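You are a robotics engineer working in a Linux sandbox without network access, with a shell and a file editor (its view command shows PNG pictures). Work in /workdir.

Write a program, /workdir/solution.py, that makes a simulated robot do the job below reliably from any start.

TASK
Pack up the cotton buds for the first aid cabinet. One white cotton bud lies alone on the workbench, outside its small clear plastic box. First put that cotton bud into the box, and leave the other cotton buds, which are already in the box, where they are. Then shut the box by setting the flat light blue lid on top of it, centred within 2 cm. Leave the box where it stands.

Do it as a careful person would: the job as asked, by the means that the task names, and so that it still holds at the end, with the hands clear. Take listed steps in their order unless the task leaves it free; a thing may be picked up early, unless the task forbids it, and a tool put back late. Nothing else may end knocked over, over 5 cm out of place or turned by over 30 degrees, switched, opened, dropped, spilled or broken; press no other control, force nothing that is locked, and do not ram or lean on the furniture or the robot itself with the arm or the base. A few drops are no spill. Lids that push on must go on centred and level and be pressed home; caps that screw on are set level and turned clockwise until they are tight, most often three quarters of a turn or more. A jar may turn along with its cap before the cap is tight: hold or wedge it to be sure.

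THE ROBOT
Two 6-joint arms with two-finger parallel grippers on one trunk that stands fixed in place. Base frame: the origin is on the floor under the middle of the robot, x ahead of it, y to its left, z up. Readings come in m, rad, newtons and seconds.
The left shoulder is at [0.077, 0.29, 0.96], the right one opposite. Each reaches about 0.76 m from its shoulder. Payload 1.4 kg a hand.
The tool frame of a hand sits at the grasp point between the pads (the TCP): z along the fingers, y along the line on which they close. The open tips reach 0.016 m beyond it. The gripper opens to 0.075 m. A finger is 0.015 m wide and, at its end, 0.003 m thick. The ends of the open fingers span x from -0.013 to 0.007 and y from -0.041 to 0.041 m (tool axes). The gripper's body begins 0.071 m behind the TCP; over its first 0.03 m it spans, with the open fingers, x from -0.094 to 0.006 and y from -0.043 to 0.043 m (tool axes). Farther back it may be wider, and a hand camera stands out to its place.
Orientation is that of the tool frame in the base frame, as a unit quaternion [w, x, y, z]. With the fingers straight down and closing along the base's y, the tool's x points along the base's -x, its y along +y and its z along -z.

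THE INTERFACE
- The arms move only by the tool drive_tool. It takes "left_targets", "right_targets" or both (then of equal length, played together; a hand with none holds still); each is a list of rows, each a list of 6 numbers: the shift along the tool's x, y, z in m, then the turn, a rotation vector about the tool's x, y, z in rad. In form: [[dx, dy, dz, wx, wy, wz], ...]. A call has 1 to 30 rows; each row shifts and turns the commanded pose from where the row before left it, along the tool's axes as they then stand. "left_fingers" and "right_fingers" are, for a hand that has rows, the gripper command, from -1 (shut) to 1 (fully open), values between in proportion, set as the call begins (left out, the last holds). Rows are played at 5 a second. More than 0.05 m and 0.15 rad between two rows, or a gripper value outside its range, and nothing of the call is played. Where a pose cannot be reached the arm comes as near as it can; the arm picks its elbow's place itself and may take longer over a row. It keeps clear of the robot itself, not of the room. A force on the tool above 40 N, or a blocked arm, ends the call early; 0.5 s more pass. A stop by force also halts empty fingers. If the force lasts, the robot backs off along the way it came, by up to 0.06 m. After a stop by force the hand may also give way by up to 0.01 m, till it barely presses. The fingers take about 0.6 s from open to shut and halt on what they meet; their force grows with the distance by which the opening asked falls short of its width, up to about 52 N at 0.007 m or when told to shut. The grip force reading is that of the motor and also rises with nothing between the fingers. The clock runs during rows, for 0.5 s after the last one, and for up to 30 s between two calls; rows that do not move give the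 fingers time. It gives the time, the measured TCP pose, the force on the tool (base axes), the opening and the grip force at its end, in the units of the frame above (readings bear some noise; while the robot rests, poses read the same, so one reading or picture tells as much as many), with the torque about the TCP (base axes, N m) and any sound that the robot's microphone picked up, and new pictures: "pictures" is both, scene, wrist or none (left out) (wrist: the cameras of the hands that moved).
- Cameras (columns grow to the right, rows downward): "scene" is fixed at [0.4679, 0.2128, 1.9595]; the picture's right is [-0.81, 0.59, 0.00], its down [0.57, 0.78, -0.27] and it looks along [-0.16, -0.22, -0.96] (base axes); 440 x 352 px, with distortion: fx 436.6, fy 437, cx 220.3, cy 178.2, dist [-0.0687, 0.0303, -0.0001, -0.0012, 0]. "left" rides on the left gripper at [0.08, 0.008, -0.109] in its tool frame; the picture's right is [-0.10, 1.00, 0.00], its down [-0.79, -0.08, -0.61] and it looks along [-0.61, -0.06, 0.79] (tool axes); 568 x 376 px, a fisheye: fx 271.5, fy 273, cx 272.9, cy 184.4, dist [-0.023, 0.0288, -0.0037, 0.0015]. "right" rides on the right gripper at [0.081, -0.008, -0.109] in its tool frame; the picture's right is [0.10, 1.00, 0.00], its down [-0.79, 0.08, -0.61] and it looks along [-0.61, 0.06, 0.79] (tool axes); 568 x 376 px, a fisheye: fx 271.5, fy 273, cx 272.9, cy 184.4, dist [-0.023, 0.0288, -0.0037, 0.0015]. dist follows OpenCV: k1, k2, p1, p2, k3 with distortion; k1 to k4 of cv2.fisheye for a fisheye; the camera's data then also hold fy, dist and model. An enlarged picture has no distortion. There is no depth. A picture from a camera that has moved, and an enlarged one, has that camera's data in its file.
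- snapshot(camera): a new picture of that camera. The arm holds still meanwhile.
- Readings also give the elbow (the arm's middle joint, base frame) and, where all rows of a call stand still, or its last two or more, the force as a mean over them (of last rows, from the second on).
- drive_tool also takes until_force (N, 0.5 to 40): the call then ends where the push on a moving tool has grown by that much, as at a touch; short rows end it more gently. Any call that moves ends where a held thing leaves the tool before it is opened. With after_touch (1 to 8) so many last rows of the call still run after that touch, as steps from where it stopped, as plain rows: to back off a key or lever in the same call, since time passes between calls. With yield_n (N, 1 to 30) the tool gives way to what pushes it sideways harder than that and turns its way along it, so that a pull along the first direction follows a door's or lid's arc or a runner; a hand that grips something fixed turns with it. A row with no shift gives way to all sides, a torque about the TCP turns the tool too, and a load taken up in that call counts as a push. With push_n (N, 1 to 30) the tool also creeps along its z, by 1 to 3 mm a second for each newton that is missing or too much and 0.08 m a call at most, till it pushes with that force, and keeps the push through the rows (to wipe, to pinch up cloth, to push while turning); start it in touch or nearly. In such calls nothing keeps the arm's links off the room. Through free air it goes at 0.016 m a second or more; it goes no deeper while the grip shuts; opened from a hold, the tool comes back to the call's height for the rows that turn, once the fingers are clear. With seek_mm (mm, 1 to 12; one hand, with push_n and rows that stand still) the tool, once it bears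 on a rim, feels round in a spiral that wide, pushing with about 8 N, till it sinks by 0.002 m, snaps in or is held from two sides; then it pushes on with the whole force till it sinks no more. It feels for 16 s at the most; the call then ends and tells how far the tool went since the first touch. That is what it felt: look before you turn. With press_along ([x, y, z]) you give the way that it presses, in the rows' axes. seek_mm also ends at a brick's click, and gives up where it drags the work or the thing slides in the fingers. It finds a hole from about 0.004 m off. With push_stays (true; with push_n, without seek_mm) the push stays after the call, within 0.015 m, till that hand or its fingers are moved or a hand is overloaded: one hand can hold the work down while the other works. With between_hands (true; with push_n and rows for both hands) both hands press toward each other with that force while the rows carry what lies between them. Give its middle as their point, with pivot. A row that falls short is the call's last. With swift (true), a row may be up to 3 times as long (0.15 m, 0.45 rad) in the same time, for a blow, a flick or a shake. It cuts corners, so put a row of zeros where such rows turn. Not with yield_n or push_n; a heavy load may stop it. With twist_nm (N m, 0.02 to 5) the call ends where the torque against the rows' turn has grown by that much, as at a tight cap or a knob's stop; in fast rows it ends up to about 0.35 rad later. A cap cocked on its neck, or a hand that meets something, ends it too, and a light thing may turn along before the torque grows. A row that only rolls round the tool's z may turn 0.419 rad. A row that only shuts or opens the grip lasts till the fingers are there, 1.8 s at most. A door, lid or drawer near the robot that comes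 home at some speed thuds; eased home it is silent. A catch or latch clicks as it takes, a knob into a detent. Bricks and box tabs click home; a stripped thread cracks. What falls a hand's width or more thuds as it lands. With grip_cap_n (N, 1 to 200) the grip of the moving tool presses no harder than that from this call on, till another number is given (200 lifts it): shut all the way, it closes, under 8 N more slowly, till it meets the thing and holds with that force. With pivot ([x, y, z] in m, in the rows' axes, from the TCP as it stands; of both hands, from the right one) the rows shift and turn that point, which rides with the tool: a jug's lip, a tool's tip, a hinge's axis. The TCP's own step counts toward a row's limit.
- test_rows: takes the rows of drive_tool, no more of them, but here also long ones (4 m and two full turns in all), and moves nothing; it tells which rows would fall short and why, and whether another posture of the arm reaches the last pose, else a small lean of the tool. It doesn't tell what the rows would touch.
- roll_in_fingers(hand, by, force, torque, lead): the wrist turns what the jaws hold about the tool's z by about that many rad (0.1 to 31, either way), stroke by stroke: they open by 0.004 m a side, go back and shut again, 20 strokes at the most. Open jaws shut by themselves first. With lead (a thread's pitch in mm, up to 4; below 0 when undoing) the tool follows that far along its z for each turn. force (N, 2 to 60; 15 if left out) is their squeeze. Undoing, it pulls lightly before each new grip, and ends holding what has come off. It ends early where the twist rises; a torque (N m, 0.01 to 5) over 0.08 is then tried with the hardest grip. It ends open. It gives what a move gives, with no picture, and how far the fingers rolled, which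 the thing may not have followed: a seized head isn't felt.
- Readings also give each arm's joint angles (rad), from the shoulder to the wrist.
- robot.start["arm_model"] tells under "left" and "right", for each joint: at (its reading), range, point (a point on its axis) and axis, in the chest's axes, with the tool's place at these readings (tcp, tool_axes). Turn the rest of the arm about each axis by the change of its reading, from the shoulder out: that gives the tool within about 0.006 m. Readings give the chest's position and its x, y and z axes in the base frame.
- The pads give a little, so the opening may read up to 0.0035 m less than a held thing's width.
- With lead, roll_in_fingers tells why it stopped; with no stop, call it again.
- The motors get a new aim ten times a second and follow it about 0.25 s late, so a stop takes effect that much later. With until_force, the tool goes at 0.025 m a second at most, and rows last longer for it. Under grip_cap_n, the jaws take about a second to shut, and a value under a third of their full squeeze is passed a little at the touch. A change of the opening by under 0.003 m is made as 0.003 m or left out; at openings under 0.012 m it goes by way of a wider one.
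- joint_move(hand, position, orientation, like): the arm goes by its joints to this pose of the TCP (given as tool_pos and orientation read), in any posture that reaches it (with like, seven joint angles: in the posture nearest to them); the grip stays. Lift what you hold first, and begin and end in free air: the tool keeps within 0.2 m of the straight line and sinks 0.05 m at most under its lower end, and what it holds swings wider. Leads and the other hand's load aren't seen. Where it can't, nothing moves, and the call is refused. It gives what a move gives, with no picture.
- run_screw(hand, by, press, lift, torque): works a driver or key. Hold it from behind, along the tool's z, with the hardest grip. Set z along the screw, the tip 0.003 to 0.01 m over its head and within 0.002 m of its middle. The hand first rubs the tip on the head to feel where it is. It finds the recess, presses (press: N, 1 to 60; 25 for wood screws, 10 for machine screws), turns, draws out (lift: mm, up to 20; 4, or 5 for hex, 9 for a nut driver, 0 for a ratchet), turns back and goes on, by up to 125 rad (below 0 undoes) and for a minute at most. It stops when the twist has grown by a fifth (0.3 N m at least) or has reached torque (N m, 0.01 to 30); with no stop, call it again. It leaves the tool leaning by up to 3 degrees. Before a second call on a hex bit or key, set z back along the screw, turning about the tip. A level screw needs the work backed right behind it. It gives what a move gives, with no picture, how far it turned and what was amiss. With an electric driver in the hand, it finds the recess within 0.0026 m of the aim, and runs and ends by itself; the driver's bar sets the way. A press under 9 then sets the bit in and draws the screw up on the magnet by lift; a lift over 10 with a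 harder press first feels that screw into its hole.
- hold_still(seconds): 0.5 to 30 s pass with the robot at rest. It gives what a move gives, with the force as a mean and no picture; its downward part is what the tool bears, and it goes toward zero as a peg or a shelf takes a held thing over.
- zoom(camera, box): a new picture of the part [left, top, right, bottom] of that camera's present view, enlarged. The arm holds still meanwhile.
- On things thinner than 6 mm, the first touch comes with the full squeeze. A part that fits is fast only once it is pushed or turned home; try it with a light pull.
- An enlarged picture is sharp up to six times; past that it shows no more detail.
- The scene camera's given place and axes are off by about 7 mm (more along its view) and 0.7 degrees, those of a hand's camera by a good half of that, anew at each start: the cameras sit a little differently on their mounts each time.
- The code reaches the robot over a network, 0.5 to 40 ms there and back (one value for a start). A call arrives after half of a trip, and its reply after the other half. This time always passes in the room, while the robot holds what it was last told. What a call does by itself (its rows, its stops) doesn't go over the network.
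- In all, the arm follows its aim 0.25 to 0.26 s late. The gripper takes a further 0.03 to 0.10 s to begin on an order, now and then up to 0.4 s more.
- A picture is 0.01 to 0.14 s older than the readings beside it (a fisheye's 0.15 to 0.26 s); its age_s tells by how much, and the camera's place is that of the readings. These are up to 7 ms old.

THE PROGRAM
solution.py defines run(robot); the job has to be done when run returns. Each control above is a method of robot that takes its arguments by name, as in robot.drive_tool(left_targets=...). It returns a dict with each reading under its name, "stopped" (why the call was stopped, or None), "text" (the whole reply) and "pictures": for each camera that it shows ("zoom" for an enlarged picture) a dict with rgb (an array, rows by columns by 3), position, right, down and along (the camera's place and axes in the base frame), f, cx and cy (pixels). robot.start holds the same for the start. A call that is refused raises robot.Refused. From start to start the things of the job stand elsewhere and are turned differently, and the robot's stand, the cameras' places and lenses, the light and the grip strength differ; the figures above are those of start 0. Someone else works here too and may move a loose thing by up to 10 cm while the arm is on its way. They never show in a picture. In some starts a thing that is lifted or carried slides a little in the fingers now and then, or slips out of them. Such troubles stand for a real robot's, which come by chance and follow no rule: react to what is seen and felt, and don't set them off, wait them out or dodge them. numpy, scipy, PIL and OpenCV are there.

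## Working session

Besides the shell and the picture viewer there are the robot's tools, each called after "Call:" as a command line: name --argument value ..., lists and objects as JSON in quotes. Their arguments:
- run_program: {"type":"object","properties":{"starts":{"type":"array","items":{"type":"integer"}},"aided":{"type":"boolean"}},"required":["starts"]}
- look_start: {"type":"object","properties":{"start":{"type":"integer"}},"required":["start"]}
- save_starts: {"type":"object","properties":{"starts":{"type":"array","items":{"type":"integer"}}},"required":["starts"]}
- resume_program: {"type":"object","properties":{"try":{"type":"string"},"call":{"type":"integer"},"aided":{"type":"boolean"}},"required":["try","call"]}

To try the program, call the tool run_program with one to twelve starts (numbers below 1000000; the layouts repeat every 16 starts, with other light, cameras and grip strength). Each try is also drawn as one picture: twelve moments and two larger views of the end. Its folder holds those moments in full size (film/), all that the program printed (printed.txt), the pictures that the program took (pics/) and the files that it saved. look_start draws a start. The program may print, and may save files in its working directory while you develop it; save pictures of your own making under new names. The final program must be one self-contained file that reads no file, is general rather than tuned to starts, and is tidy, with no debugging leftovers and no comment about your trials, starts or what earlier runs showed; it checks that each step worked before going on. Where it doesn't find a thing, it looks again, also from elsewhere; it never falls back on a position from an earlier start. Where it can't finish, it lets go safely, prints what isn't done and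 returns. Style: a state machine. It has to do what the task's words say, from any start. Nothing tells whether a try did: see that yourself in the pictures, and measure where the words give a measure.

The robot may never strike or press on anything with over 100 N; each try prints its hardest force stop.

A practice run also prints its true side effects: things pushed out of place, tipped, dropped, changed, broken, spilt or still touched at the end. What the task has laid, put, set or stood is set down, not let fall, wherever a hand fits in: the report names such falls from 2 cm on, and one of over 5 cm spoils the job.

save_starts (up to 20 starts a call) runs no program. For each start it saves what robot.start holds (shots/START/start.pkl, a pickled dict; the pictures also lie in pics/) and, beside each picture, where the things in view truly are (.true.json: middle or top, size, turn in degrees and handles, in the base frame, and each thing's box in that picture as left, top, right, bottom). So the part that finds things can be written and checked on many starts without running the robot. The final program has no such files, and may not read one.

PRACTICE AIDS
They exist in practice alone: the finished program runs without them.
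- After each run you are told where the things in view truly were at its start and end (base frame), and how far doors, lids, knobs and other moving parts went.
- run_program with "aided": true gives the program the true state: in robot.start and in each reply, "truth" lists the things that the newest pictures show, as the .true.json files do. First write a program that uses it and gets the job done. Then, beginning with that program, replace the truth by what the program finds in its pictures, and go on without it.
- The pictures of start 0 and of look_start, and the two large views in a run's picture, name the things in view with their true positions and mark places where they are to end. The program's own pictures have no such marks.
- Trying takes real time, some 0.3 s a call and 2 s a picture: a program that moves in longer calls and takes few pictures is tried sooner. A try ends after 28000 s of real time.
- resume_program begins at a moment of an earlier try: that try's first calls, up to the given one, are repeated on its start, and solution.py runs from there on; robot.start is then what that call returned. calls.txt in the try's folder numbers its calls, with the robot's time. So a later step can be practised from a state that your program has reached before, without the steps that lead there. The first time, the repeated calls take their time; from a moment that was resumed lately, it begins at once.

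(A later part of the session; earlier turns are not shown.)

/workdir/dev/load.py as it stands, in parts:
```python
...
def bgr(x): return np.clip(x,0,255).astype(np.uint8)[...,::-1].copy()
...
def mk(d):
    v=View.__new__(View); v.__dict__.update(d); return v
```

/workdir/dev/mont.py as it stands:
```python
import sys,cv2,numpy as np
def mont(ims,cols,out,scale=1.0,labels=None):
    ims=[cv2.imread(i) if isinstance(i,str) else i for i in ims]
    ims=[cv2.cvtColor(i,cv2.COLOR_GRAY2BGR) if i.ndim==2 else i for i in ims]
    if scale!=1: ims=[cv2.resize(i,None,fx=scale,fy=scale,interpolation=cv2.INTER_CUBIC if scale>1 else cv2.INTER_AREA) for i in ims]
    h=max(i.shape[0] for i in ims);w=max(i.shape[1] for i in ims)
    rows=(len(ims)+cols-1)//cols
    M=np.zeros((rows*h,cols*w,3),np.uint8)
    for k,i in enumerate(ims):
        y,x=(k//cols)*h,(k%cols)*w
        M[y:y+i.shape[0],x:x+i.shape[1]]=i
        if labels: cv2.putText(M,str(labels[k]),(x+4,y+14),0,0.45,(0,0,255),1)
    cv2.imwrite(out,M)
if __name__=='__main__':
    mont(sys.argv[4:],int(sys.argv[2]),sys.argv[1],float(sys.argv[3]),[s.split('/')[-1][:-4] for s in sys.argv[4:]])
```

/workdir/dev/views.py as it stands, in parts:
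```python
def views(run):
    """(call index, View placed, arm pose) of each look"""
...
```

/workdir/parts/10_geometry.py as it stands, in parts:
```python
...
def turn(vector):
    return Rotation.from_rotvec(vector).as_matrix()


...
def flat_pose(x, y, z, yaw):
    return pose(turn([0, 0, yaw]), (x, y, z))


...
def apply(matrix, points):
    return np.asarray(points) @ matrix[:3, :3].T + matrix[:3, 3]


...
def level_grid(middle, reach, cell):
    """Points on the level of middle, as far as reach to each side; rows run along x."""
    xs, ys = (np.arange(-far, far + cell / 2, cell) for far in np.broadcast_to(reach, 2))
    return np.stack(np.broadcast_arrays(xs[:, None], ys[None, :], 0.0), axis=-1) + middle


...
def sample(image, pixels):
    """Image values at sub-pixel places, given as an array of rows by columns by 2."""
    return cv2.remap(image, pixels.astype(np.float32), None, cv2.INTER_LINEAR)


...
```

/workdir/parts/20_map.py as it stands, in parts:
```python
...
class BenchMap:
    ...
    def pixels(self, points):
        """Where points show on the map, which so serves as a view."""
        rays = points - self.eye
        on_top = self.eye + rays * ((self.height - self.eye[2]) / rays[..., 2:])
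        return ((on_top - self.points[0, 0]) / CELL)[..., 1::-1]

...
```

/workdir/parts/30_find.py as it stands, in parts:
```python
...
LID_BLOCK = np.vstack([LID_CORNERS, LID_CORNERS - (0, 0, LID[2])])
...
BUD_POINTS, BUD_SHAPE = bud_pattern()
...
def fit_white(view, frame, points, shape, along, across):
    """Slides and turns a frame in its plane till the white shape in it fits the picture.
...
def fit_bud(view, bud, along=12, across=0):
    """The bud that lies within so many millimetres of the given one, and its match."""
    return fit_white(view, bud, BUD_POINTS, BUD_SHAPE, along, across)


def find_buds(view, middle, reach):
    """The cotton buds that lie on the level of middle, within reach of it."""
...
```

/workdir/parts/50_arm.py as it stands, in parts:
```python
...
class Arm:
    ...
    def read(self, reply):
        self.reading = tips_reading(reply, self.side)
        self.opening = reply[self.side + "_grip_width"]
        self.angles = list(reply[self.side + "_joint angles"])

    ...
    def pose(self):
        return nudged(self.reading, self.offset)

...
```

```bash
cd /workdir && cat dev/tail_dev.py dev/sum.py dev/load.py dev/views.py dev/ed.py dev/build.sh; head -80 runs/014_start5/out.txt
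```

```text
# ---- development logging only
import pickle as _pickle, traceback as _tb, time as _time
np.set_printoptions(precision=2,suppress=True,linewidth=200)
_out=None;_log=[];_now=[0,0]
def _fmt(d): return np.round(np.r_[d[:3]*1000,np.degrees(d[3:])],2)
def _p(T): return None if T is None else _fmt(np.r_[T[:3,3],turn_vector(T[:3,:3])])
def _say(*a): print('[%d %.0fs]'%tuple(_now),*a,file=_out,flush=True)
def _note(tag,data): _log.append(("note",{"tag":tag},data))
class _Logged:
    def __init__(s, robot):
        s._r = robot; s.start = robot.start; s.Refused = robot.Refused; _log.append(("start", {}, robot.start))
    def __getattr__(s, name):
        def call(**kw):
            _now[0]+=1
            r = getattr(s._r, name)(**kw); _log.append((name, kw, r)); _now[1]=r.get('time',_now[1])
            if r.get('stopped') or 'out of reach' in r['text']: _say('STOPPED',r['stopped'])
            for k in r:
                if 'sound' in k or 'heard' in k: _say('SOUND',r[k])
            return r
        return call
def _wrap(cls,name,after=None,before=None):
    f=getattr(cls,name) if cls else globals()[name]
    def g(*a,**k):
        b=before(*a,**k) if before else None
        r=f(*a,**k)
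        if after: after(r,b,*a,**k)
        return r
    g.__name__=name
    setattr(cls,name,g) if cls else globals().__setitem__(name,g)
for _n in 'survey look_around decide pick_bud lay_bud pick_lid carry_lid hook_lid shut_lid release_lid recover give_up report'.split():
    if hasattr(Job,_n): _wrap(Job,_n,before=lambda s,_n=_n:_say('==',_n))
_wrap(Job,'decide',before=lambda s:_say('  h',s.seen.height,'lid',_p(s.seen.lid),'box',_p(s.seen.box),'row %.1f'%(s.seen.row*1e3),'boxed',[round(float(apply(np.linalg.inv(s.seen.box),b[:3,3])[1])*1e3,1) for b in s.seen.boxed],'loose',[_p(b) for b in s.seen.loose]))
_wrap(Arm,'look',lambda r,b,s,bench,**k:(_say('  look %.2f'%bench.last[0],'off',_fmt(s.offset),'d',_fmt(s.offset-b),'z %.1f'%((s.pose[2,3]-bench.height)*1e3),'w',s.opening),_note('view',(r.pose,r.gains,s.pose))),lambda s,*a,**k:s.offset.copy())
_wrap(Arm,'find_tips',lambda r,b,s:_say('  tips',r,_fmt(difference(s.mount,s.nominal)) if r else ''))
_wrap(Arm,'glide',lambda r,b,s,goal,**k:(_say('  glide',_fmt(difference(goal,b[0])),'err',_fmt(difference(s.pose,goal))),_note('glide',(s.side,b[1],s.aim(goal),s.reading,b[2],k))),lambda s,*a,**k:(s.pose,s.reading,s.leads.copy()))
_wrap(None,'choose_grip',lambda r,b,*a:_say('  grip',r[0].side,'yaw %.0f -> %.0f'%(np.degrees(yaw_of(r[1])),np.degrees(yaw_of(r[2]))),'lean %.0f slide %.0f'%(np.degrees(np.arcsin(-r[3][2,0])),r[3][0,3]*1e3),'cpu %.1f'%(_time.process_time()-b)),lambda *a:_time.process_time())
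_wrap(None,'choose_way',lambda r,b,arm,c,goal,load=None:_say('  way',_fmt(difference(r[0],nudged(arm.pose,difference(goal,arm.pose)/2)))))
_wrap(None,'fit_white',lambda r,b,v,f,p,sh,al,ac:ac and _say('  white %.2f'%r[1],len(p),_fmt(np.r_[(np.linalg.inv(f)@r[0])[:3,3],0,0,yaw_of(np.linalg.inv(f)@r[0])])[[0,1,5]]))
_wrap(None,'fit_lid',lambda r,b,v,l,*a:_say('  lid',_p(r[0]),'d',_fmt(difference(r[0],l)),r[1]))
_wrap(Job,'check_lid',lambda r,b,s,v:_say('  lid-goal',_p(np.linalg.inv(s.goal)@s.arm.pose@s.held)))
def _truth(name):
    for n,k,r in reversed(_log):
        if n=='snapshot' and 'truth' in r:
            t=r['truth'];t=t if isinstance(t,list) else t['things']
            return [x for x in t if x['name']==name]
    return []
def _rel(s,name):
    me=((s.arm.pose@s.held)[:3,3]-s.box[:3,3])*1e3-(0,0,LID[2]*500*('lid' in name))
    b,t=_truth('cotton bud box'),_truth(name)
    if b and t:
        t=max(t,key=lambda x:x['centre'][2]);tr=(np.array(t['centre'])-[*b[0]['centre'][:2],0.78])*1e3
        if np.abs(me[:2]).max()<20: _say('  REL',name[-3:],'me',me,'true',tr,'bias',me-tr,'tilt',t['tilt'],'box',b[0]['centre'],b[0]['yaw'],b[0]['tilt'])
_wrap(Job,'check_lid',lambda r,b,s,v:_rel(s,'cotton bud box lid'))
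_wrap(Job,'check_bud',lambda r,b,s,v,**k:_rel(s,'cotton bud'))
_wrap(None,'fit_rim',lambda r,b,v,box,reach:(_say('  rim',r[1],_p(np.linalg.inv(box)@r[0])[[0,1,5]],_p(r[0])[[0,1,5]]),_note('rim',(dict(v.__dict__),box,reach))))
_wrap(Trouble,'__init__',before=lambda s,*a:_say('TROUBLE',*a))
_run = run
def run(robot):
    global _out
    _out=open('out.txt','w')
    try: _run(_Logged(robot))
    finally: _pickle.dump(_log, open("log.pkl", "wb"))
import sys,glob,re,os,pickle,numpy as np
for d in sorted(sum((glob.glob('/workdir/runs/%s_*'%a) for a in sys.argv[1:]),[]),key=os.path.getmtime):
    if not os.path.exists(d+'/out.txt'): print(d,'no log');continue
    L=open(d+'/out.txt').read().splitlines()
    st=[l.split('== ')[1] for l in L if '== ' in l]
    short={'survey':'S','decide':'','look_around':'LA','pick_bud':'pb','lay_bud':'lb','pick_lid':'pl','carry_lid':'c','hook_lid':'h','shut_lid':'sh','release_lid':'r','recover':'REC','report':'end'}
    looks=[float(l.split('look ')[1][:4]) for l in L if '  look ' in l]
    sh=[np.array(l.rsplit('[',1)[1].rstrip(']').split(),float) for l in L if '  lid [' in l]
    wh=[float(l.split('white ')[1][:4]) for l in L if '  white ' in l and ' 960 ' not in l and ' 2535 ' not in l]
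    print(os.path.basename(d),L[-1].split(']')[0][1:],' '.join(filter(None,(short.get(s,s) for s in st))),'| look>=%.2f'%min(looks or [0]),'lidmin %.2f'%min([s.min() for s in sh] or [0]),'box',wh)
    print('    ',' | '.join(re.sub(r'\s+',' ',l.split('] ',1)[1]).replace(' cpu',';').split(';')[0].strip() for l in L if '  grip' in l or '  rim' in l))
    for l in L:
        if 'TROUBLE' in l or 'STOPPED' in l or 'SOUND' in l: print('    ',l[:200])
    rel=[l for l in L if 'REL lid' in l];i=[k for k,l in enumerate(L) if '== shut_lid' in l]
    if i: print('     draws',[re.sub(r'\s+',' ',l.split('true ')[1].split(' bias')[0]) for l in L[i[-1]:] if 'REL lid' in l] or sum('  glide' in l for l in L[i[-1]:]))
import glob,sys,pickle,json,time
for f in sorted(glob.glob('/workdir/parts/*.py')): exec(compile(open(f).read(),f,'exec'))
sys.path.insert(0,'/workdir/dev')
from mont import mont
np.set_printoptions(precision=2, suppress=True, linewidth=170)
def bgr(x): return np.clip(x,0,255).astype(np.uint8)[...,::-1].copy()
def fmt(d): return np.r_[d[:3]*1000,np.degrees(d[3:])]
def plot(ys,title='',lo=None,hi=None,w=400,h=190,xs=None):
    ys=np.atleast_2d(ys); lo=ys.min() if lo is None else lo; hi=ys.max() if hi is None else hi
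    im=np.full((h,w,3),255,np.uint8); Y=lambda y:(h-5-(np.asarray(y)-lo)/(hi-lo)*(h-10))
    cv2.line(im,(0,int(Y(0))),(w,int(Y(0))),(200,200,200)); cv2.line(im,(w//2,0),(w//2,h),(200,200,200))
    for y,c in zip(ys,[(200,0,0),(0,0,220),(0,150,0),(0,150,200),(150,0,150),(0,0,0)]):
        cv2.polylines(im,[np.int32(np.c_[np.linspace(0,w,len(y)),Y(y)])],False,c,1,cv2.LINE_AA)
    cv2.putText(im,title,(4,14),0,0.45,(0,0,0),1); cv2.rectangle(im,(0,0),(w-1,h-1),(0,0,0)); return im
def mk(d):
    v=View.__new__(View); v.__dict__.update(d); return v
def views(run):
    """(call index, View placed, arm pose) of each look"""
    L=pickle.load(open(run+'/log.pkl','rb'));out=[];n=-1
    for name,k,d in L:
        if name!='note': n+=1
        if name=='snapshot' and k['camera']!='scene': last=(n,d['pictures'][k['camera']])
        if name=='note' and k['tag']=='view':
            v=View(last[1],d[1]);v.pose=d[0];out.append((last[0],v,d[2]))
    return L,out
def sub(f,a,b,cnt=1):
    s=open(f).read(); assert a in s,(f,a); open(f,'w').write(s.replace(a,b,cnt))
def between(f,a,b,new):
    s=open(f).read(); i=s.index(a); j=s.index(b,i) if b else len(s); open(f,'w').write(s[:i]+new+s[j:])
J='parts/70_job.py';F='parts/30_find.py';A='parts/50_arm.py';S='parts/45_survey.py';P='parts/60_plan.py';T='dev/tail_dev.py';M='parts/20_map.py';C='parts/40_clutter.py';G='parts/10_geometry.py'
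#!/bin/bash
# usage: build.sh tail.py   -> solution.py = parts + tail + logging
cd /workdir
python - "$@" <<'PY'
import glob,sys
s='\n\n'.join(open(f).read().strip('\n')+'\n' for f in sorted(glob.glob('parts/*.py')))
for f in sys.argv[1:]: s+='\n\n'+open(f).read()
open('solution.py','w').write(s)
PY
[0 0s] == survey
[6 6s]   lid [438.61  49.2  776.75  -0.     0.    -0.28] d [ 11.61  -6.8  -23.25  -0.     0.    -0.28] [1. 1. 1. 1.]
[15 6s]   rim True [ 0.4  -0.05 -0.  ] [413.33 -71.09  89.74]
[15 6s]   h 0.7695548310040932 lid [438.61  49.2  776.75  -0.     0.    -0.28] box [413.33 -71.09 769.55   0.     0.    89.74] row 42.1 boxed [21.1, 15.1, 9.1, -2.9, -8.9, -14.9, -21.0] loose [array([404.6 , 149.26, 771.85,   0.  ,   0.  , -60.42])]
[15 6s] == decide
[15 6s] == pick_bud
[15 6s]   grip left yaw -60 -> -90 lean 20 slide 0 cpu 0.2
[15 6s]   way [0. 0. 0. 0. 0. 0.]
[19 12s]   tips True [ 5.47  1.89  5.76  0.    0.   -0.  ]
[21 13s]   look 0.68 off [-14.92  -4.74  -3.2   -2.72  -4.09  -1.09] d [-14.92  -4.74  -3.2   -2.72  -4.09  -1.09] z 78.0 w 0.0749
[21 13s]   white 0.87 2535 [ 1.33  0.01 -0.42]
[24 16s]   look 0.71 off [-14.68  -5.62  -5.09  -2.79  -3.94  -1.08] d [ 0.24 -0.89 -1.89 -0.06  0.15  0.  ] z 26.1 w 0.0242
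[24 16s]   white 0.90 2535 [-0.86 -0.23  0.57]
[25 18s]   glide [  0.59   0.34 -12.8    0.46  -0.15   0.6 ] err [-1.66  1.77 -1.77 -0.04  0.36 -0.11]
[26 20s]   glide [ 1.66 -1.77  1.77  0.04 -0.36  0.11] err [ 0.11  1.28 -0.78  0.01  0.09  0.21]
[27 22s]   glide [ -0.11  -1.28 -14.22  -0.01  -0.09  -0.21] err [ 0.55  0.59  3.31  0.05 -0.06  0.24]
[29 22s]   look 0.70 off [-15.19  -6.53  -5.19  -2.88  -4.01  -1.26] d [-0.51 -0.9  -0.1  -0.09 -0.06 -0.18] z 1.6 w 0.0242
[29 22s]   white 0.85 960 [-0.9   1.05  2.01]
[31 28s]   glide [ 0.    0.   38.49  0.    0.    0.  ] err [ 0.59  0.39 -0.19 -0.02  0.01  0.1 ]
[33 29s]   look 0.72 off [-15.22  -6.8   -5.17  -2.79  -3.99  -1.33] d [-0.03 -0.27  0.02  0.09  0.02 -0.07] z 39.8 w 0.0016
[33 29s]   white 0.97 960 [ 0.6  -0.44  0.25]
[33 29s] == lay_bud
[33 29s]   way [ 0. 50.  0.  0.  0.  0.]
[36 33s]   look 0.73 off [-19.54 -10.06  -7.05  -4.07  -2.66  -0.97] d [-4.32 -3.26 -1.88 -1.28  1.33  0.36] z 38.2 w 0.0016
[36 33s]   white 0.79 5915 [-0.22  0.32 -0.28]
[37 35s]   glide [ 0.76  0.92 -9.23  0.83 -0.89 -0.84] err [ 0.44 -0.18 -2.25  0.    0.24  0.17]
[38 36s]   glide [-0.44  0.18  2.25 -0.   -0.24 -0.17] err [ 0.17 -0.51  0.06  0.25 -0.21  0.02]
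[40 37s]   look 0.77 off [-21.05 -10.57  -8.21  -3.89  -2.62  -1.11] d [-1.51 -0.51 -1.16  0.18  0.04 -0.14] z 27.6 w 0.0016
[40 37s]   white 0.58 960 [-1.05 -0.3  -2.05]
[40 37s]   REL bud me [-3.98 -0.52 28.6 ] true [-4.  0. 29.] bias [ 0.02 -0.52 -0.4 ] tilt 1 box [0.43, -0.07, 0.791] -90.0 0
[41 39s]   glide [  0.9    0.52 -12.3   -0.44  -0.01  -0.01] err [ 0.8  -0.38  2.77 -0.14 -0.36  0.16]
[43 40s]   look 0.77 off [-21.84 -11.84  -7.7   -3.93  -2.64  -1.29] d [-0.79 -1.27  0.51 -0.04 -0.01 -0.19] z 18.5 w 0.0016
[43 40s]   white 0.95 960 [-0.56  0.03 -0.24]
[43 40s]   REL bud me [-3.14 -1.08 19.47] true [-3. -1. 20.] bias [-0.14 -0.08 -0.53] tilt 1 box [0.43, -0.07, 0.791] -90.0 0
[44 42s]   glide [  0.05   1.1  -10.18   0.18   0.38   0.26] err [-0.39 -0.28  1.39 -0.1   0.08 -0.03]
[46 42s]   look 0.77 off [-21.88 -11.24  -7.8   -3.99  -2.87  -1.23] d [-0.04  0.61 -0.1  -0.07 -0.23  0.07] z 9.7 w 0.0016
[46 42s]   white 0.97 960 [ 0.33 -0.2  -0.38]
[46 42s]   REL bud me [-3.61 -0.08 10.69] true [-3.  0. 11.] bias [-0.61 -0.08 -0.31] tilt 0 box [0.43, -0.07, 0.791] -90.0 0
[47 45s] == survey
[48 47s]   way [0. 0. 0. 0. 0. 0.]
[52 51s]   lid [438.73  49.12 776.49  -0.     0.    -0.29] d [ 4.73 -2.88 -7.46 -0.    0.   -0.29] [1. 1. 1. 1.]
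[61 51s]   rim True [ 0.2  -0.05 -0.34] [413.33 -71.16  89.39]
[61 51s]   h 0.7695548310040932 lid [438.73  49.12 776.49  -0.     0.    -0.29] box [413.33 -71.16 769.55   0.     0.    89.39] row 42.1 boxed [21.1, 15.1, 9.1, -3.0, -8.9, -15.0, -21.0, 2.7] loose []
[61 51s] == decide
[61 51s] == pick_lid
[61 51s]   grip right yaw -0 -> 89 lean 25 slide 0 cpu 1.7
[61 51s]   way [0. 0. 0. 0. 0. 0.]
[65 61s]   tips True [-4.29  4.61  2.99  0.    0.    0.  ]
[67 61s]   look 0.75 off [-16.09  -4.   -11.95  -1.13   0.69   0.86] d [-16.09  -4.   -11.95  -1.13   0.69   0.86] z 74.6 w 0.0749
[67 61s]   lid [438.37  49.13 777.1   -0.04  -0.11  -0.46] d [-0.35  0.01  0.6  -0.04 -0.11 -0.17] [1. 1. 1. 1.]
[70 71s]   look 0.75 off [-17.72  -2.61 -12.45  -1.19   0.58   1.02] d [-1.63  1.39 -0.5  -0.06 -0.11  0.15] z 32.4 w 0.0749
[70 71s]   lid [438.75  49.36 776.77  -0.01  -0.24  -0.54] d [ 0.38  0.23 -0.33  0.03 -0.13 -0.08] [1. 1. 1. 1.]
[71 74s]   glide [  3.32  -3.02 -18.39  -0.2    0.2   -0.1 ] err [-0.89  0.37 -0.02 -0.    0.05 -0.06]
[72 76s]   glide [  0.89  -0.37 -12.98   0.    -0.05   0.06] err [-1.12  0.5   2.68 -0.25  0.16  0.  ]
[73 77s]   glide [ 1.12 -0.5  -2.68  0.25 -0.16 -0.  ] err [ 0.18  1.33  1.99  0.23 -0.2  -0.01]
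[76 80s]   look 0.75 off [-16.14  -3.94 -13.07  -1.16   0.66   0.92] d [ 1.58 -1.33 -0.62  0.03  0.08 -0.1 ] z 1.5 w 0.0593
[76 80s]   lid [439.22  48.92 776.65  -0.08  -0.17  -0.78] d [-1.13  0.14  0.5  -0.1  -0.01 -0.14] [0.97 1.   0.87 1.  ]
[76 80s]   lid-goal [120.34 -24.62 -16.11  -0.2   -0.07 -90.18]
[77 83s]   glide [ 0.    0.   38.52  0.    0.    0.  ] err [-1.3  -1.8  -2.82 -0.36  0.36  0.04]
[79 84s]   look 0.78 off [-16.58  -3.63 -12.94  -1.23   0.71   0.86] d [-0.43  0.32  0.12 -0.07  0.05 -0.06] z 37.4 w 0.0593
[79 84s]   lid [437.53  47.46 812.49  -0.43   0.29  -0.74] d [ 0.01 -0.02 -0.08  0.09  0.06  0.06] [0.97 1.   0.9  1.  ]
[79 84s]   lid-goal [118.87 -22.95  19.73  -0.11   0.57 -90.13]
[79 84s] == carry_lid
[79 84s]   way [ 0. 50.  0.  0.  0.  0.]
[80 88s] == hook_lid
[82 89s]   look 0.69 off [-16.54  -1.82 -10.97  -0.08  -0.09   1.23] d [ 0.03  1.81  1.98  1.14 -0.8   0.37] z 37.5 w 0.0593
[82 89s]   lid [413.16 -68.89 812.54  -0.08  -1.46  89.43] d [-0.    0.08 -0.01 -0.05 -0.19 -0.09] [0.97 1.   0.9  1.  ]
[82 89s]   lid-goal [ 2.26  0.19 19.79 -0.98 -0.88  0.04]
[82 89s]   REL lid me [-0.16  2.26 39.39] true [ 0.  3. 39.] bias [-0.16 -0.74  0.39] tilt 1 box [0.43, -0.07, 0.791] -90.0 0
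[82 89s]   white 0.47 2379 [-0.18  0.1  -0.93]
[82 89s] TROUBLE the box is no longer where it was
[82 89s] == recover
[83 90s]   way [ 0. 50.  0.  0.  0.  0.]
[86 95s]   look 0.79 off [-15.78  -4.64 -12.47  -1.18   0.75   0.74] d [ 0.76 -2.82 -1.5  -1.1   0.84 -0.5 ] z 42.2 w 0.0593
[87 98s]   glide [ -1.54   3.22 -39.18   0.67  -0.52   0.43] err [-0.26 -0.16 -0.42 -0.09  0.17  0.17]
[88 100s] == survey
[89 103s]   way [0. 0. 0. 0. 0. 0.]
[93 108s]   lid [437.07  51.32 776.34   0.     0.   179.86] d [ 5.07 -2.68 -7.62 -0.    0.   -0.14] [1. 1. 1. 1.]
[102 108s]   rim True [ 0.2  -0.06 -0.  ] [413.33 -71.17  89.74]
[102 108s]   h 0.7695548310040932 lid [437.07  51.32 776.34   0.     0.   179.86] box [413.33 -71.17 769.55   0.     0.    89.74] row 42.1 boxed [21.1, 15.1, 9.1, -3.0, -8.9, -14.9, -21.0, 2.7] loose []
```

```bash
cd /workdir && cat > dev/t18.py <<'EOF'
exec(open('dev/load.py').read()); exec(open('dev/views.py').read())
import re
ims=[]
for run in ['014_start5','014_start1','014_start6','014_start9','014_start2','014_start3']:
    L,V=views('runs/'+run)
    out=open('runs/'+run+'/out.txt').read().splitlines()
    i=[k for k,l in enumerate(out) if '== hook_lid' in l][0]
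    n=int(out[i+1].split()[0][1:])
    v=[v for c,v,_ in V if c==n][0]
    ims.append(bgr(v.rgb))
    print(run,[l for l in out[i:i+8] if 'white' in l])
cv2.imwrite('/tmp/a.png',np.vstack([np.hstack(ims[i:i+2]) for i in (0,2,4)]))
EOF
python dev/t18.py
```

```text
014_start5 ['[82 89s]   white 0.47 2379 [-0.18  0.1  -0.93]']
014_start1 ['[81 90s]   white 0.63 4638 [0.57 0.1  0.63]']
014_start6 ['[80 83s]   white 0.71 3545 [ 1.18 -0.22  0.8 ]']
014_start9 ['[109 120s]   white 0.77 3376 [0.6  0.6  0.72]']
014_start2 ['[131 140s]   white 0.79 3269 [-0.42  0.53  0.52]']
014_start3 ['[86 98s]   white 0.72 2833 [ 0.85 -0.6   0.57]']
```

View /tmp/a.png

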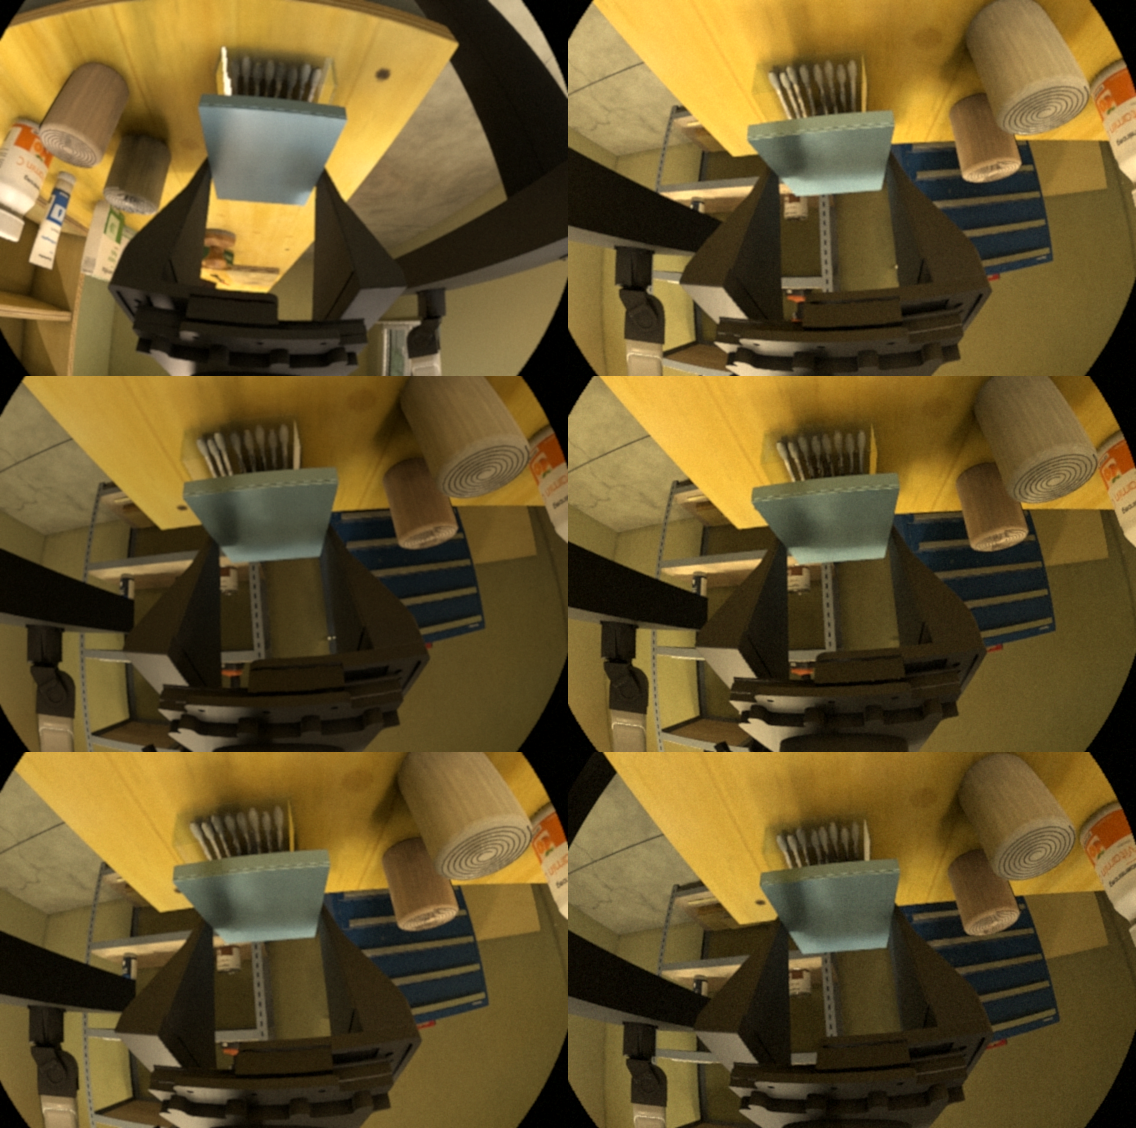

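```bash
cd /workdir && cat > dev/t19.py <<'EOF'
exec(open('dev/load.py').read()); exec(open('dev/views.py').read())
import re
def nums(s): return np.array(re.findall(r'-?\d+\.?\d*',s),float)
def P(a): return pose(turn(np.radians(a[3:])),a[:3]/1000)
cases=[]
for run in sorted(glob.glob('runs/014*')):
    L,V=views(run); V={c:v for c,v,_ in V}
    out=open(run+'/out.txt').read().splitlines()
    k5=0
    for i,l in enumerate(out):
        if '   h 0.' in l and 'box [' in l:
            box=P(nums(l.split('box [')[1].split(']')[0])); ys=nums(l.split('boxed [')[1].split(']')[0])
            buds=[box@pose(position=(0,y/1000,0.0043)) for y in ys]
        if '== hook_lid' in l:
            n=int(out[i+1].split()[0][1:]); lid=P(nums(out[i+2].split('lid [')[1].split(']')[0]))
            k5+=1
            if k5<4: cases.append((run,V[n].__dict__,box,buds,apply(lid,LID_BLOCK)))
        if '== lay_bud' in l and 'look' in out[i+2]:
            n=int(out[i+2].split()[0][1:]); cases.append((run,V[n].__dict__,box,buds,None))
pickle.dump(cases,open('dev/stands.pkl','wb'))
def scores(view,buds,cover):
    r=[]
    for bud in buds:
        pts,shape=BUD_POINTS[::3],BUD_SHAPE[::3]
        if cover is not None:
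            outline = cv2.convexHull(view.pixels(cover).astype(np.float32))
            clear = np.array([cv2.pointPolygonTest(outline, pixel, True) < -4 for pixel in view.pixels(apply(bud, pts)).tolist()])
            if clear.mean()<0.1: r.append(0);continue
            pts,shape=pts[clear],shape[clear]
        f,m=fit_white(view,bud,pts,shape,2,1)
        d=np.abs(apply(np.linalg.inv(bud),f[:3,3]))[:2]
        r.append(m if np.all(d<(0.005,0.003)) else 0)
    return np.array(r)
rng=np.random.default_rng(0)
for run,v,box,buds,cover in cases:
    v=mk(v); s=scores(v,buds,cover); neg=[]
    for _ in range(10):
        a=rng.uniform(0,6.3);d=rng.uniform(0.012,0.05); M=box@flat_pose(d*np.cos(a),d*np.sin(a),0,rng.uniform(-.3,.3))@np.linalg.inv(box)
        neg.append(np.median(scores(v,[M@b for b in buds],cover)))
    print(run[5:],cover is not None,'%.2f'%np.median(s),s,'neg',np.sort(neg)[-3:])
EOF
python dev/t19.py
```

```text
014_start1 False 0.89 [0.95 0.92 0.82 0.96 0.93 0.87 0.86 0.79] neg [0.05 0.09 0.1 ]
014_start1 True 0.86 [0.97 0.95 0.86 0.86 0.81 0.94 0.82 0.93 0.83] neg [0.09 0.57 0.68]
014_start10 False 0.94 [0.95 0.93 0.94 0.78 0.94 0.94 0.91] neg [0.   0.   0.09]
014_start10 True 0.95 [0.98 0.97 0.91 0.96 0.92 0.93 0.88 0.97] neg [0.11 0.14 0.17]
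014_start11 False 0.92 [0.94 0.91 0.92 0.94 0.93 0.84 0.81] neg [0.   0.   0.13]
014_start11 True 0.92 [0.97 0.95 0.89 0.59 0.77 0.94 0.96 0.86] neg [0.34 0.41 0.45]
014_start2 False 0.92 [0.9  0.9  0.94 0.92 0.92 0.86 0.93] neg [0.   0.   0.03]
014_start2 True 0.93 [0.97 0.94 0.94 0.84 0.91 0.9  0.93 0.98] neg [0.01 0.27 0.85]
014_start3 False 0.94 [0.95 0.93 0.95 0.75 0.94 0.94 0.91] neg [0.05 0.09 0.11]
014_start3 True 0.86 [0.97 0.98 0.91 0.82 0.81 0.91 0.74 0.79] neg [0.2  0.29 0.36]
014_start5 False 0.92 [0.94 0.93 0.72 0.96 0.92 0.85 0.8 ] neg [0.06 0.08 0.1 ]
014_start5 True 0.55 [0.81 0.81 0.72 0.42 0.53 0.   0.32 0.56] neg [0.   0.14 0.33]
014_start5 True 0.57 [0.86 0.85 0.55 0.5  0.72 0.58 0.   0.52] neg [0.01 0.04 0.56]
014_start5 True 0.56 [0.87 0.86 0.53 0.58 0.61 0.44 0.07 0.5 ] neg [0.07 0.21 0.24]
014_start6 False 0.92 [0.94 0.9  0.93 0.92 0.93 0.93 0.87 0.76] neg [0.03 0.06 0.19]
014_start6 True 0.89 [0.96 0.96 0.89 0.89 0.88 0.94 0.79 0.95 0.8 ] neg [0.   0.03 0.42]
014_start9 False 0.90 [0.94 0.9  0.84 0.95 0.94 0.88 0.79] neg [0.15 0.22 0.27]
014_start9 True 0.88 [0.96 0.98 0.88 0.88 0.77 0.86 0.95 0.79] neg [0.11 0.59 0.61]
```

```bash
cd /workdir && sed -n '/== hook_lid/,$p' runs/014_start6/out.txt | cut -c1-200; grep -n "rim\|   h " runs/014_start6/out.txt | cut -c1-250
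```

```text
[78 82s] == hook_lid
[80 83s]   look 0.70 off [ 0.62 -0.99 -9.45  1.03 -0.08 -1.39] d [ 4.13  1.85 -1.92 -0.   -1.02  0.9 ] z 41.6 w 0.0592
[80 83s]   lid [ 434.22 -123.87  822.37    1.44   -1.28  -88.88] d [-0.09 -0.38 -0.08  0.05 -0.19 -0.09] [0.97 0.9  0.97 0.87]
[80 83s]   lid-goal [-3.77  5.45 23.11  1.74  0.11  1.44]
[80 83s]   REL lid me [ 5.47  3.74 42.71] true [ 9.  4. 43.] bias [-3.53 -0.26 -0.29] tilt 2 box [0.43, -0.12, 0.791] -90.0 0
[80 83s]   white 0.71 3545 [ 1.18 -0.22  0.8 ]
[81 88s]   glide [-9.19 -0.53 -3.01 -5.77 -6.9  -1.53] err [-0.43  2.57 -3.7   0.35  0.24  0.21]
[82 89s]   glide [ 0.43 -2.57  3.7  -0.35 -0.24 -0.21] err [-2.01  1.87 -2.71  0.41  0.47 -0.13]
[83 91s]   glide [ 2.01 -1.87  2.71 -0.41 -0.47  0.13] err [-0.11 -0.55 -1.65 -0.09 -0.19  0.16]
[85 92s]   look 0.69 off [-0.43 -1.96 -9.96  1.28 -0.38 -1.47] d [-1.05 -0.97 -0.5   0.25 -0.3  -0.08] z 36.7 w 0.0592
[85 92s]   lid [ 423.41 -125.49  817.13    2.23  -11.32  -89.99] d [ 0.17  0.08 -0.02 -0.12  0.52 -0.03] [0.97 0.9  0.87 1.  ]
[85 92s]   lid-goal [-2.09 -5.35 17.86  8.64 -5.76  0.07]
[85 92s]   REL lid me [-5.34  2.12 37.46] true [-1.  2. 38.] bias [-4.34  0.12 -0.54] tilt 10 box [0.43, -0.12, 0.791] -90.0 0
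[86 94s]   glide [ 1.11  1.57 -6.53  0.04  0.04 -0.07] err [-1.58  1.01 -0.61  0.25  0.19  0.01]
[88 94s]   look 0.69 off [ -1.88  -3.73 -10.14   1.17  -0.4   -1.66] d [-1.45 -1.77 -0.19 -0.1  -0.02 -0.19] z 29.6 w 0.0592
[88 94s]   lid [ 421.62 -124.69  810.01    2.22  -11.09  -90.17] d [ 0.   -0.   -0.   -0.03 -0.07  0.09] [0.97 0.93 0.93 1.  ]
[88 94s]   lid-goal [-2.88 -7.15 10.75  8.48 -5.62 -0.09]
[88 94s]   REL lid me [-7.13  2.92 30.35] true [-3.  4. 31.] bias [-4.13 -1.08 -0.65] tilt 10 box [0.43, -0.12, 0.791] -90.0 0
[89 96s]   glide [ 2.91  0.76  0.59 -0.12 -0.1   0.09] err [ 1.3  -2.89  3.26 -0.35 -0.3  -0.06]
[90 98s]   glide [-1.3   2.89 -3.26  0.35  0.3   0.06] err [ 2.03 -2.71  2.87 -0.46 -0.41 -0.12]
[91 99s]   glide [-2.03  2.71 -2.87  0.46  0.41  0.12] err [-0.71  0.38  0.12 -0.09  0.1  -0.1 ]
[93 100s]   look 0.68 off [-2.06 -3.47 -9.83  1.22 -0.47 -1.61] d [-0.18  0.26  0.31  0.04 -0.07  0.05] z 30.7 w 0.0592
[93 100s]   lid [ 423.59 -123.3   811.15    2.27  -11.27  -90.18] d [-0.04 -0.02  0.02  0.08 -0.07 -0.05] [1.   0.93 0.9  0.97]
[93 100s]   lid-goal [-4.28 -5.18 11.89  8.63 -5.7  -0.12]
[93 100s]   REL lid me [-5.15  4.31 31.49] true [-2.  5. 32.] bias [-3.15 -0.69 -0.51] tilt 10 box [0.431, -0.12, 0.791] -91.0 0
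[93 100s] == shut_lid
[94 102s]   glide [ 5.1  -4.85 -1.05 -0.04  0.04  0.11] err [-0.75 -0.56 -0.55  0.04  0.11 -0.17]
[96 102s]   look 0.66 off [-2.01 -2.99 -9.68  1.23 -0.48 -1.76] d [ 0.05  0.48  0.15  0.01 -0.01 -0.15] z 28.9 w 0.0592
[96 102s]   lid [ 428.14 -127.99  809.41    2.05  -11.1   -90.41] d [ 0.02  0.03  0.   -0.02  0.09 -0.03] [1.   0.97 0.8  1.  ]
[96 102s]   lid-goal [ 0.38 -0.61 10.14  8.38 -5.73 -0.34]
[96 102s]   REL lid me [-0.61 -0.38 29.74] true [-1.  2. 30.] bias [ 0.39 -2.38 -0.26] tilt 10 box [0.434, -0.122, 0.791] -91.0 0
[97 106s]   glide [  2.2   -1.44 -10.4    5.78   8.35   0.34] err [ 0.41 -3.34  5.02 -0.7  -0.07 -0.14]
[99 106s]   look 0.66 off [-1.05 -2.3  -9.13  1.14 -0.25 -1.77] d [ 0.96  0.69  0.55 -0.09  0.24 -0.01] z 24.1 w 0.0592
[99 106s]   lid [ 432.78 -131.84  804.89   -0.93   -0.52  -90.53] d [ 0.    0.25  0.08 -0.05  0.18 -0.07] [0.97 0.93 0.97 1.  ]
[99 106s]   lid-goal [ 4.21  4.06  5.63 -0.26 -0.92 -0.2 ]
[99 106s]   REL lid me [ 4.04 -4.23 25.23] true [ 0.  0. 25.] bias [ 4.04 -4.23  0.23] tilt 1 box [0.437, -0.124, 0.791] -90.0 0
[100 108s]   glide [ 1.04 -0.85 -7.65  0.92 -0.27  0.2 ] err [ 0.6  -1.51  6.55 -0.77  0.11 -0.15]
[102 109s]   look 0.69 off [-0.02 -1.75 -9.19  1.14 -0.16 -1.76] d [ 1.03  0.55 -0.06  0.    0.09  0.01] z 22.5 w 0.0592
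[102 109s]   lid [ 435.05 -133.95  803.29   -0.57   -0.62  -90.45] d [-0.01  0.01 -0.04  0.01 -0.23  0.01] [0.97 0.97 1.   0.9 ]
[102 109s]   lid-goal [ 6.3   6.33  4.03  0.03 -0.75 -0.12]
[102 109s]   REL lid me [ 6.3  -6.34 23.63] true [ 1.  0. 24.] bias [ 5.3  -6.34 -0.37] tilt 1 box [0.439, -0.126, 0.791] -90.0 0
[103 112s]   glide [-0.06 -0.17  7.08 -5.03 -8.52  0.17] err [ 0.1   1.32 -2.5   0.17  0.14 -0.08]
[105 112s]   look 0.69 off [ -1.22  -2.4  -10.04   1.23  -0.27  -1.64] d [-1.2  -0.65 -0.85  0.09 -0.11  0.12] z 26.5 w 0.0592
[105 112s]   lid [ 432.99 -133.52  806.94    2.45  -10.9   -90.  ] d [-0.   -0.26 -0.02  0.11  0.06  0.08] [1.   0.87 0.93 1.  ]
[105 112s]   lid-goal [ 5.89  4.28  7.68  8.51 -5.35  0.08]
[105 112s]   REL lid me [ 4.25 -5.91 27.28] true [-2.  1. 27.] bias [ 6.25 -6.91  0.28] tilt 10 box [0.44, -0.127, 0.791] -90.0 0
[106 115s]   glide [ 2.36 -1.61 -7.93  5.4   8.48 -0.08] err [ 1.22 -1.61 -0.15 -0.44 -0.2   0.01]
[108 116s]   look 0.69 off [-1.12 -2.27 -9.6   1.21 -0.16 -1.79] d [ 0.1   0.13  0.44 -0.01  0.11 -0.15] z 18.8 w 0.0592
[108 116s]   lid [ 437.31 -136.75  799.6     0.03   -0.44  -90.51] d [-0.04  0.25  0.06  0.2  -0.21 -0.03] [0.97 0.97 1.   0.93]
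[108 116s]   lid-goal [ 9.09  8.62  0.33  0.3  -0.26 -0.17]
[108 116s]   REL lid me [ 8.56 -9.14 19.93] true [ 1.  0. 20.] bias [ 7.56 -9.14 -0.07] tilt 0 box [0.441, -0.129, 0.791] -90.0 0
[108 116s] == release_lid
[112 121s]   look 0.73 off [ -1.13  -1.98 -10.18   1.13  -0.14  -1.75] d [-0.01  0.29 -0.57 -0.09  0.02  0.03] z 35.2 w 0.0751
[112 121s]   lid [ 437.21 -136.87  799.55   -0.07   -0.23  -90.37] d [-0.1  -0.12 -0.05  0.06  0.19  0.14] [1. 1. 1. 1.]
[112 121s] == survey
[113 124s]   way [0. 0. 0. 0. 0. 0.]
[117 129s]   lid [ 436.96 -136.24  801.66   -0.      0.     89.48] d [-1.04  3.76 11.19 -0.    0.   -0.52] [1. 1. 1. 1.]
[117 129s]   lid [ 437.37 -137.2   798.91   -0.36    0.8    89.46] d [ 0.41 -0.96 -2.74 -0.73  0.28 -0.02] [1. 1. 1. 1.]
[125 129s]   h 0.7760663228129911 lid [ 437.37 -137.2   798.91   -0.36    0.8    89.46] box None row 0.0 boxed [] loose []
[125 129s] == decide
[125 129s] == report
3:[15 5s]   rim False [ 0.  0. -0.] [ 428.76 -127.73   89.67]
4:[15 5s]   h 0.7760663228129911 lid [533.63  52.41 783.27   0.    -0.    -0.39] box [ 428.76 -127.73  776.07    0.      0.     89.67] row 49.0 boxed [24.5, 18.5, 12.5, 0.4, -5.6, -11.6, -17.7, -24.5] loose [array([416.7 ,  93.24, 778.37,   0.  ,   0
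43:[62 54s]   rim False [0. 0. 0.] [ 428.75 -127.61   89.67]
44:[62 54s]   h 0.7760663228129911 lid [533.69  52.38 783.28   0.    -0.    -0.37] box [ 428.75 -127.61  776.07    0.      0.     89.67] row 49.1 boxed [24.6, 7.1, 0.4, -5.6, -11.6, -17.7, -24.6, 14.4, 19.3] loose []
123:[125 129s]   h 0.7760663228129911 lid [ 437.37 -137.2   798.91   -0.36    0.8    89.46] box None row 0.0 boxed [] loose []
```

```bash
cd /workdir && cat > dev/t20.py <<'EOF'
exec(open('dev/load.py').read())
ims=[]
for run in ['014_start6','014_start1','014_start2','014_start9','014_start5','014_start3']:
    L=pickle.load(open('runs/'+run+'/log.pkl','rb'))
    R=[d for n,k,d in L if n=='note' and k['tag']=='rim']
    row=[]
    for v,box,reach in R[:1]+R[-1:]:
        v=mk(v)
        g=apply(box,level_grid((0,0,0.0043),(0.06,0.045),0.0004))
        im=bgr(sample(v.rgb,v.pixels(g)))
        cv2.putText(im,run[4:],(4,14),0,0.5,(255,0,0),1)
        row.append(im)
        b=find_buds(v,box[:3,3]+(0,0,0.0043),0.07)
        print(run,[(round(apply(np.linalg.inv(box),x[:3,3])[1]*1e3,1),round(apply(np.linalg.inv(box),x[:3,3])[0]*1e3,1),round(float(fit_bud(v,x,0,0)[1]),2)) for x in b].__repr__().replace('np.float64',''))
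    ims.append(np.hstack(row))
cv2.imwrite('/tmp/a.png',np.vstack([np.hstack(ims[i:i+3]) for i in (0,3)]))
EOF
python dev/t20.py
```

```text
014_start6 [((24.5), (-0.2), 0.97), ((18.5), (-1.7), 0.96), ((12.5), (1.8), 0.97), ((0.4), (-0.7), 0.97), ((-5.6), (1.4), 0.97), ((-11.6), (-2.1), 0.97), ((-17.7), (0.4), 0.97), ((-24.5), (0.4), 0.84)]
014_start6 [((7.1), (0.0), 0.97), ((0.4), (-0.8), 0.97), ((-5.6), (1.3), 0.97), ((-11.6), (-2.3), 0.97), ((-17.7), (0.4), 0.97), ((24.6), (-0.3), 0.95), ((-24.6), (0.1), 0.84), ((14.4), (1.4), 0.86), ((19.3), (-1.7), 0.82)]
014_start1 [((25.3), (-0.4), 0.97), ((19.3), (-2.0), 0.97), ((13.3), (1.6), 0.98), ((1.3), (-0.7), 0.97), ((-4.8), (1.4), 0.97), ((-10.8), (-2.4), 0.96), ((-16.9), (0.5), 0.97), ((-25.3), (1.6), 0.8)]
014_start1 [((25.3), (-0.7), 0.97), ((8.8), (-0.1), 0.97), ((1.2), (-0.9), 0.97), ((-4.8), (1.1), 0.97), ((-10.8), (-2.6), 0.96), ((-16.9), (0.3), 0.97), ((14.6), (1.7), 0.85), ((19.5), (-2.1), 0.87), ((-25.3), (1.4), 0.81)]
014_start2 [((18.0), (-3.6), 0.8), ((12.1), (1.8), 0.83), ((0.0), (-1.0), 0.81), ((-6.0), (1.4), 0.88), ((-12.1), (-3.6), 0.84), ((-18.0), (0.5), 0.89)]
014_start2 [((18.0), (-3.9), 0.8), ((12.1), (1.4), 0.84), ((6.0), (0.0), 0.82), ((-0.1), (-1.3), 0.81), ((-6.1), (1.2), 0.88), ((-12.1), (-4.0), 0.84), ((-18.0), (0.2), 0.89)]
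014_start9 [((21.2), (0.1), 0.94), ((15.2), (-1.6), 0.93), ((9.1), (2.0), 0.94), ((-3.0), (-0.5), 0.95), ((-9.1), (1.7), 0.95), ((-15.2), (-2.1), 0.96), ((-21.3), (0.6), 0.95)]
014_start9 [((15.2), (-1.2), 0.94), ((-15.2), (-1.7), 0.92), ((21.3), (0.2), 0.95), ((9.1), (2.2), 0.9), ((-3.0), (-0.1), 0.91), ((-9.1), (1.9), 0.91), ((-21.3), (0.9), 0.93), ((3.5), (-0.6), 0.89)]
014_start5 [((21.0), (-0.0), 0.97), ((15.1), (-1.5), 0.97), ((9.0), (1.9), 0.98), ((-3.0), (-0.4), 0.97), ((-9.0), (1.6), 0.97), ((-15.0), (-1.9), 0.97), ((-21.0), (0.7), 0.98)]
014_start5 [((21.0), (-0.1), 0.97), ((15.1), (-1.7), 0.97), ((9.0), (1.8), 0.97), ((2.6), (0.1), 0.96), ((-3.0), (-0.6), 0.95), ((-9.0), (1.5), 0.97), ((-15.0), (-2.1), 0.97), ((-21.0), (0.6), 0.98)]
014_start3 [((21.1), (0.0), 0.96), ((15.1), (-1.4), 0.96), ((9.0), (2.0), 0.97), ((-3.0), (-0.4), 0.97), ((-9.0), (1.7), 0.97), ((-15.0), (-1.9), 0.96), ((-21.1), (1.0), 0.97)]
014_start3 [((21.1), (0.1), 0.96), ((15.1), (-1.2), 0.96), ((9.0), (2.2), 0.97), ((-9.0), (1.8), 0.97), ((-15.0), (-1.8), 0.96), ((-21.1), (1.1), 0.97), ((2.1), (-1.0), 0.91), ((-3.1), (-0.2), 0.91)]
```

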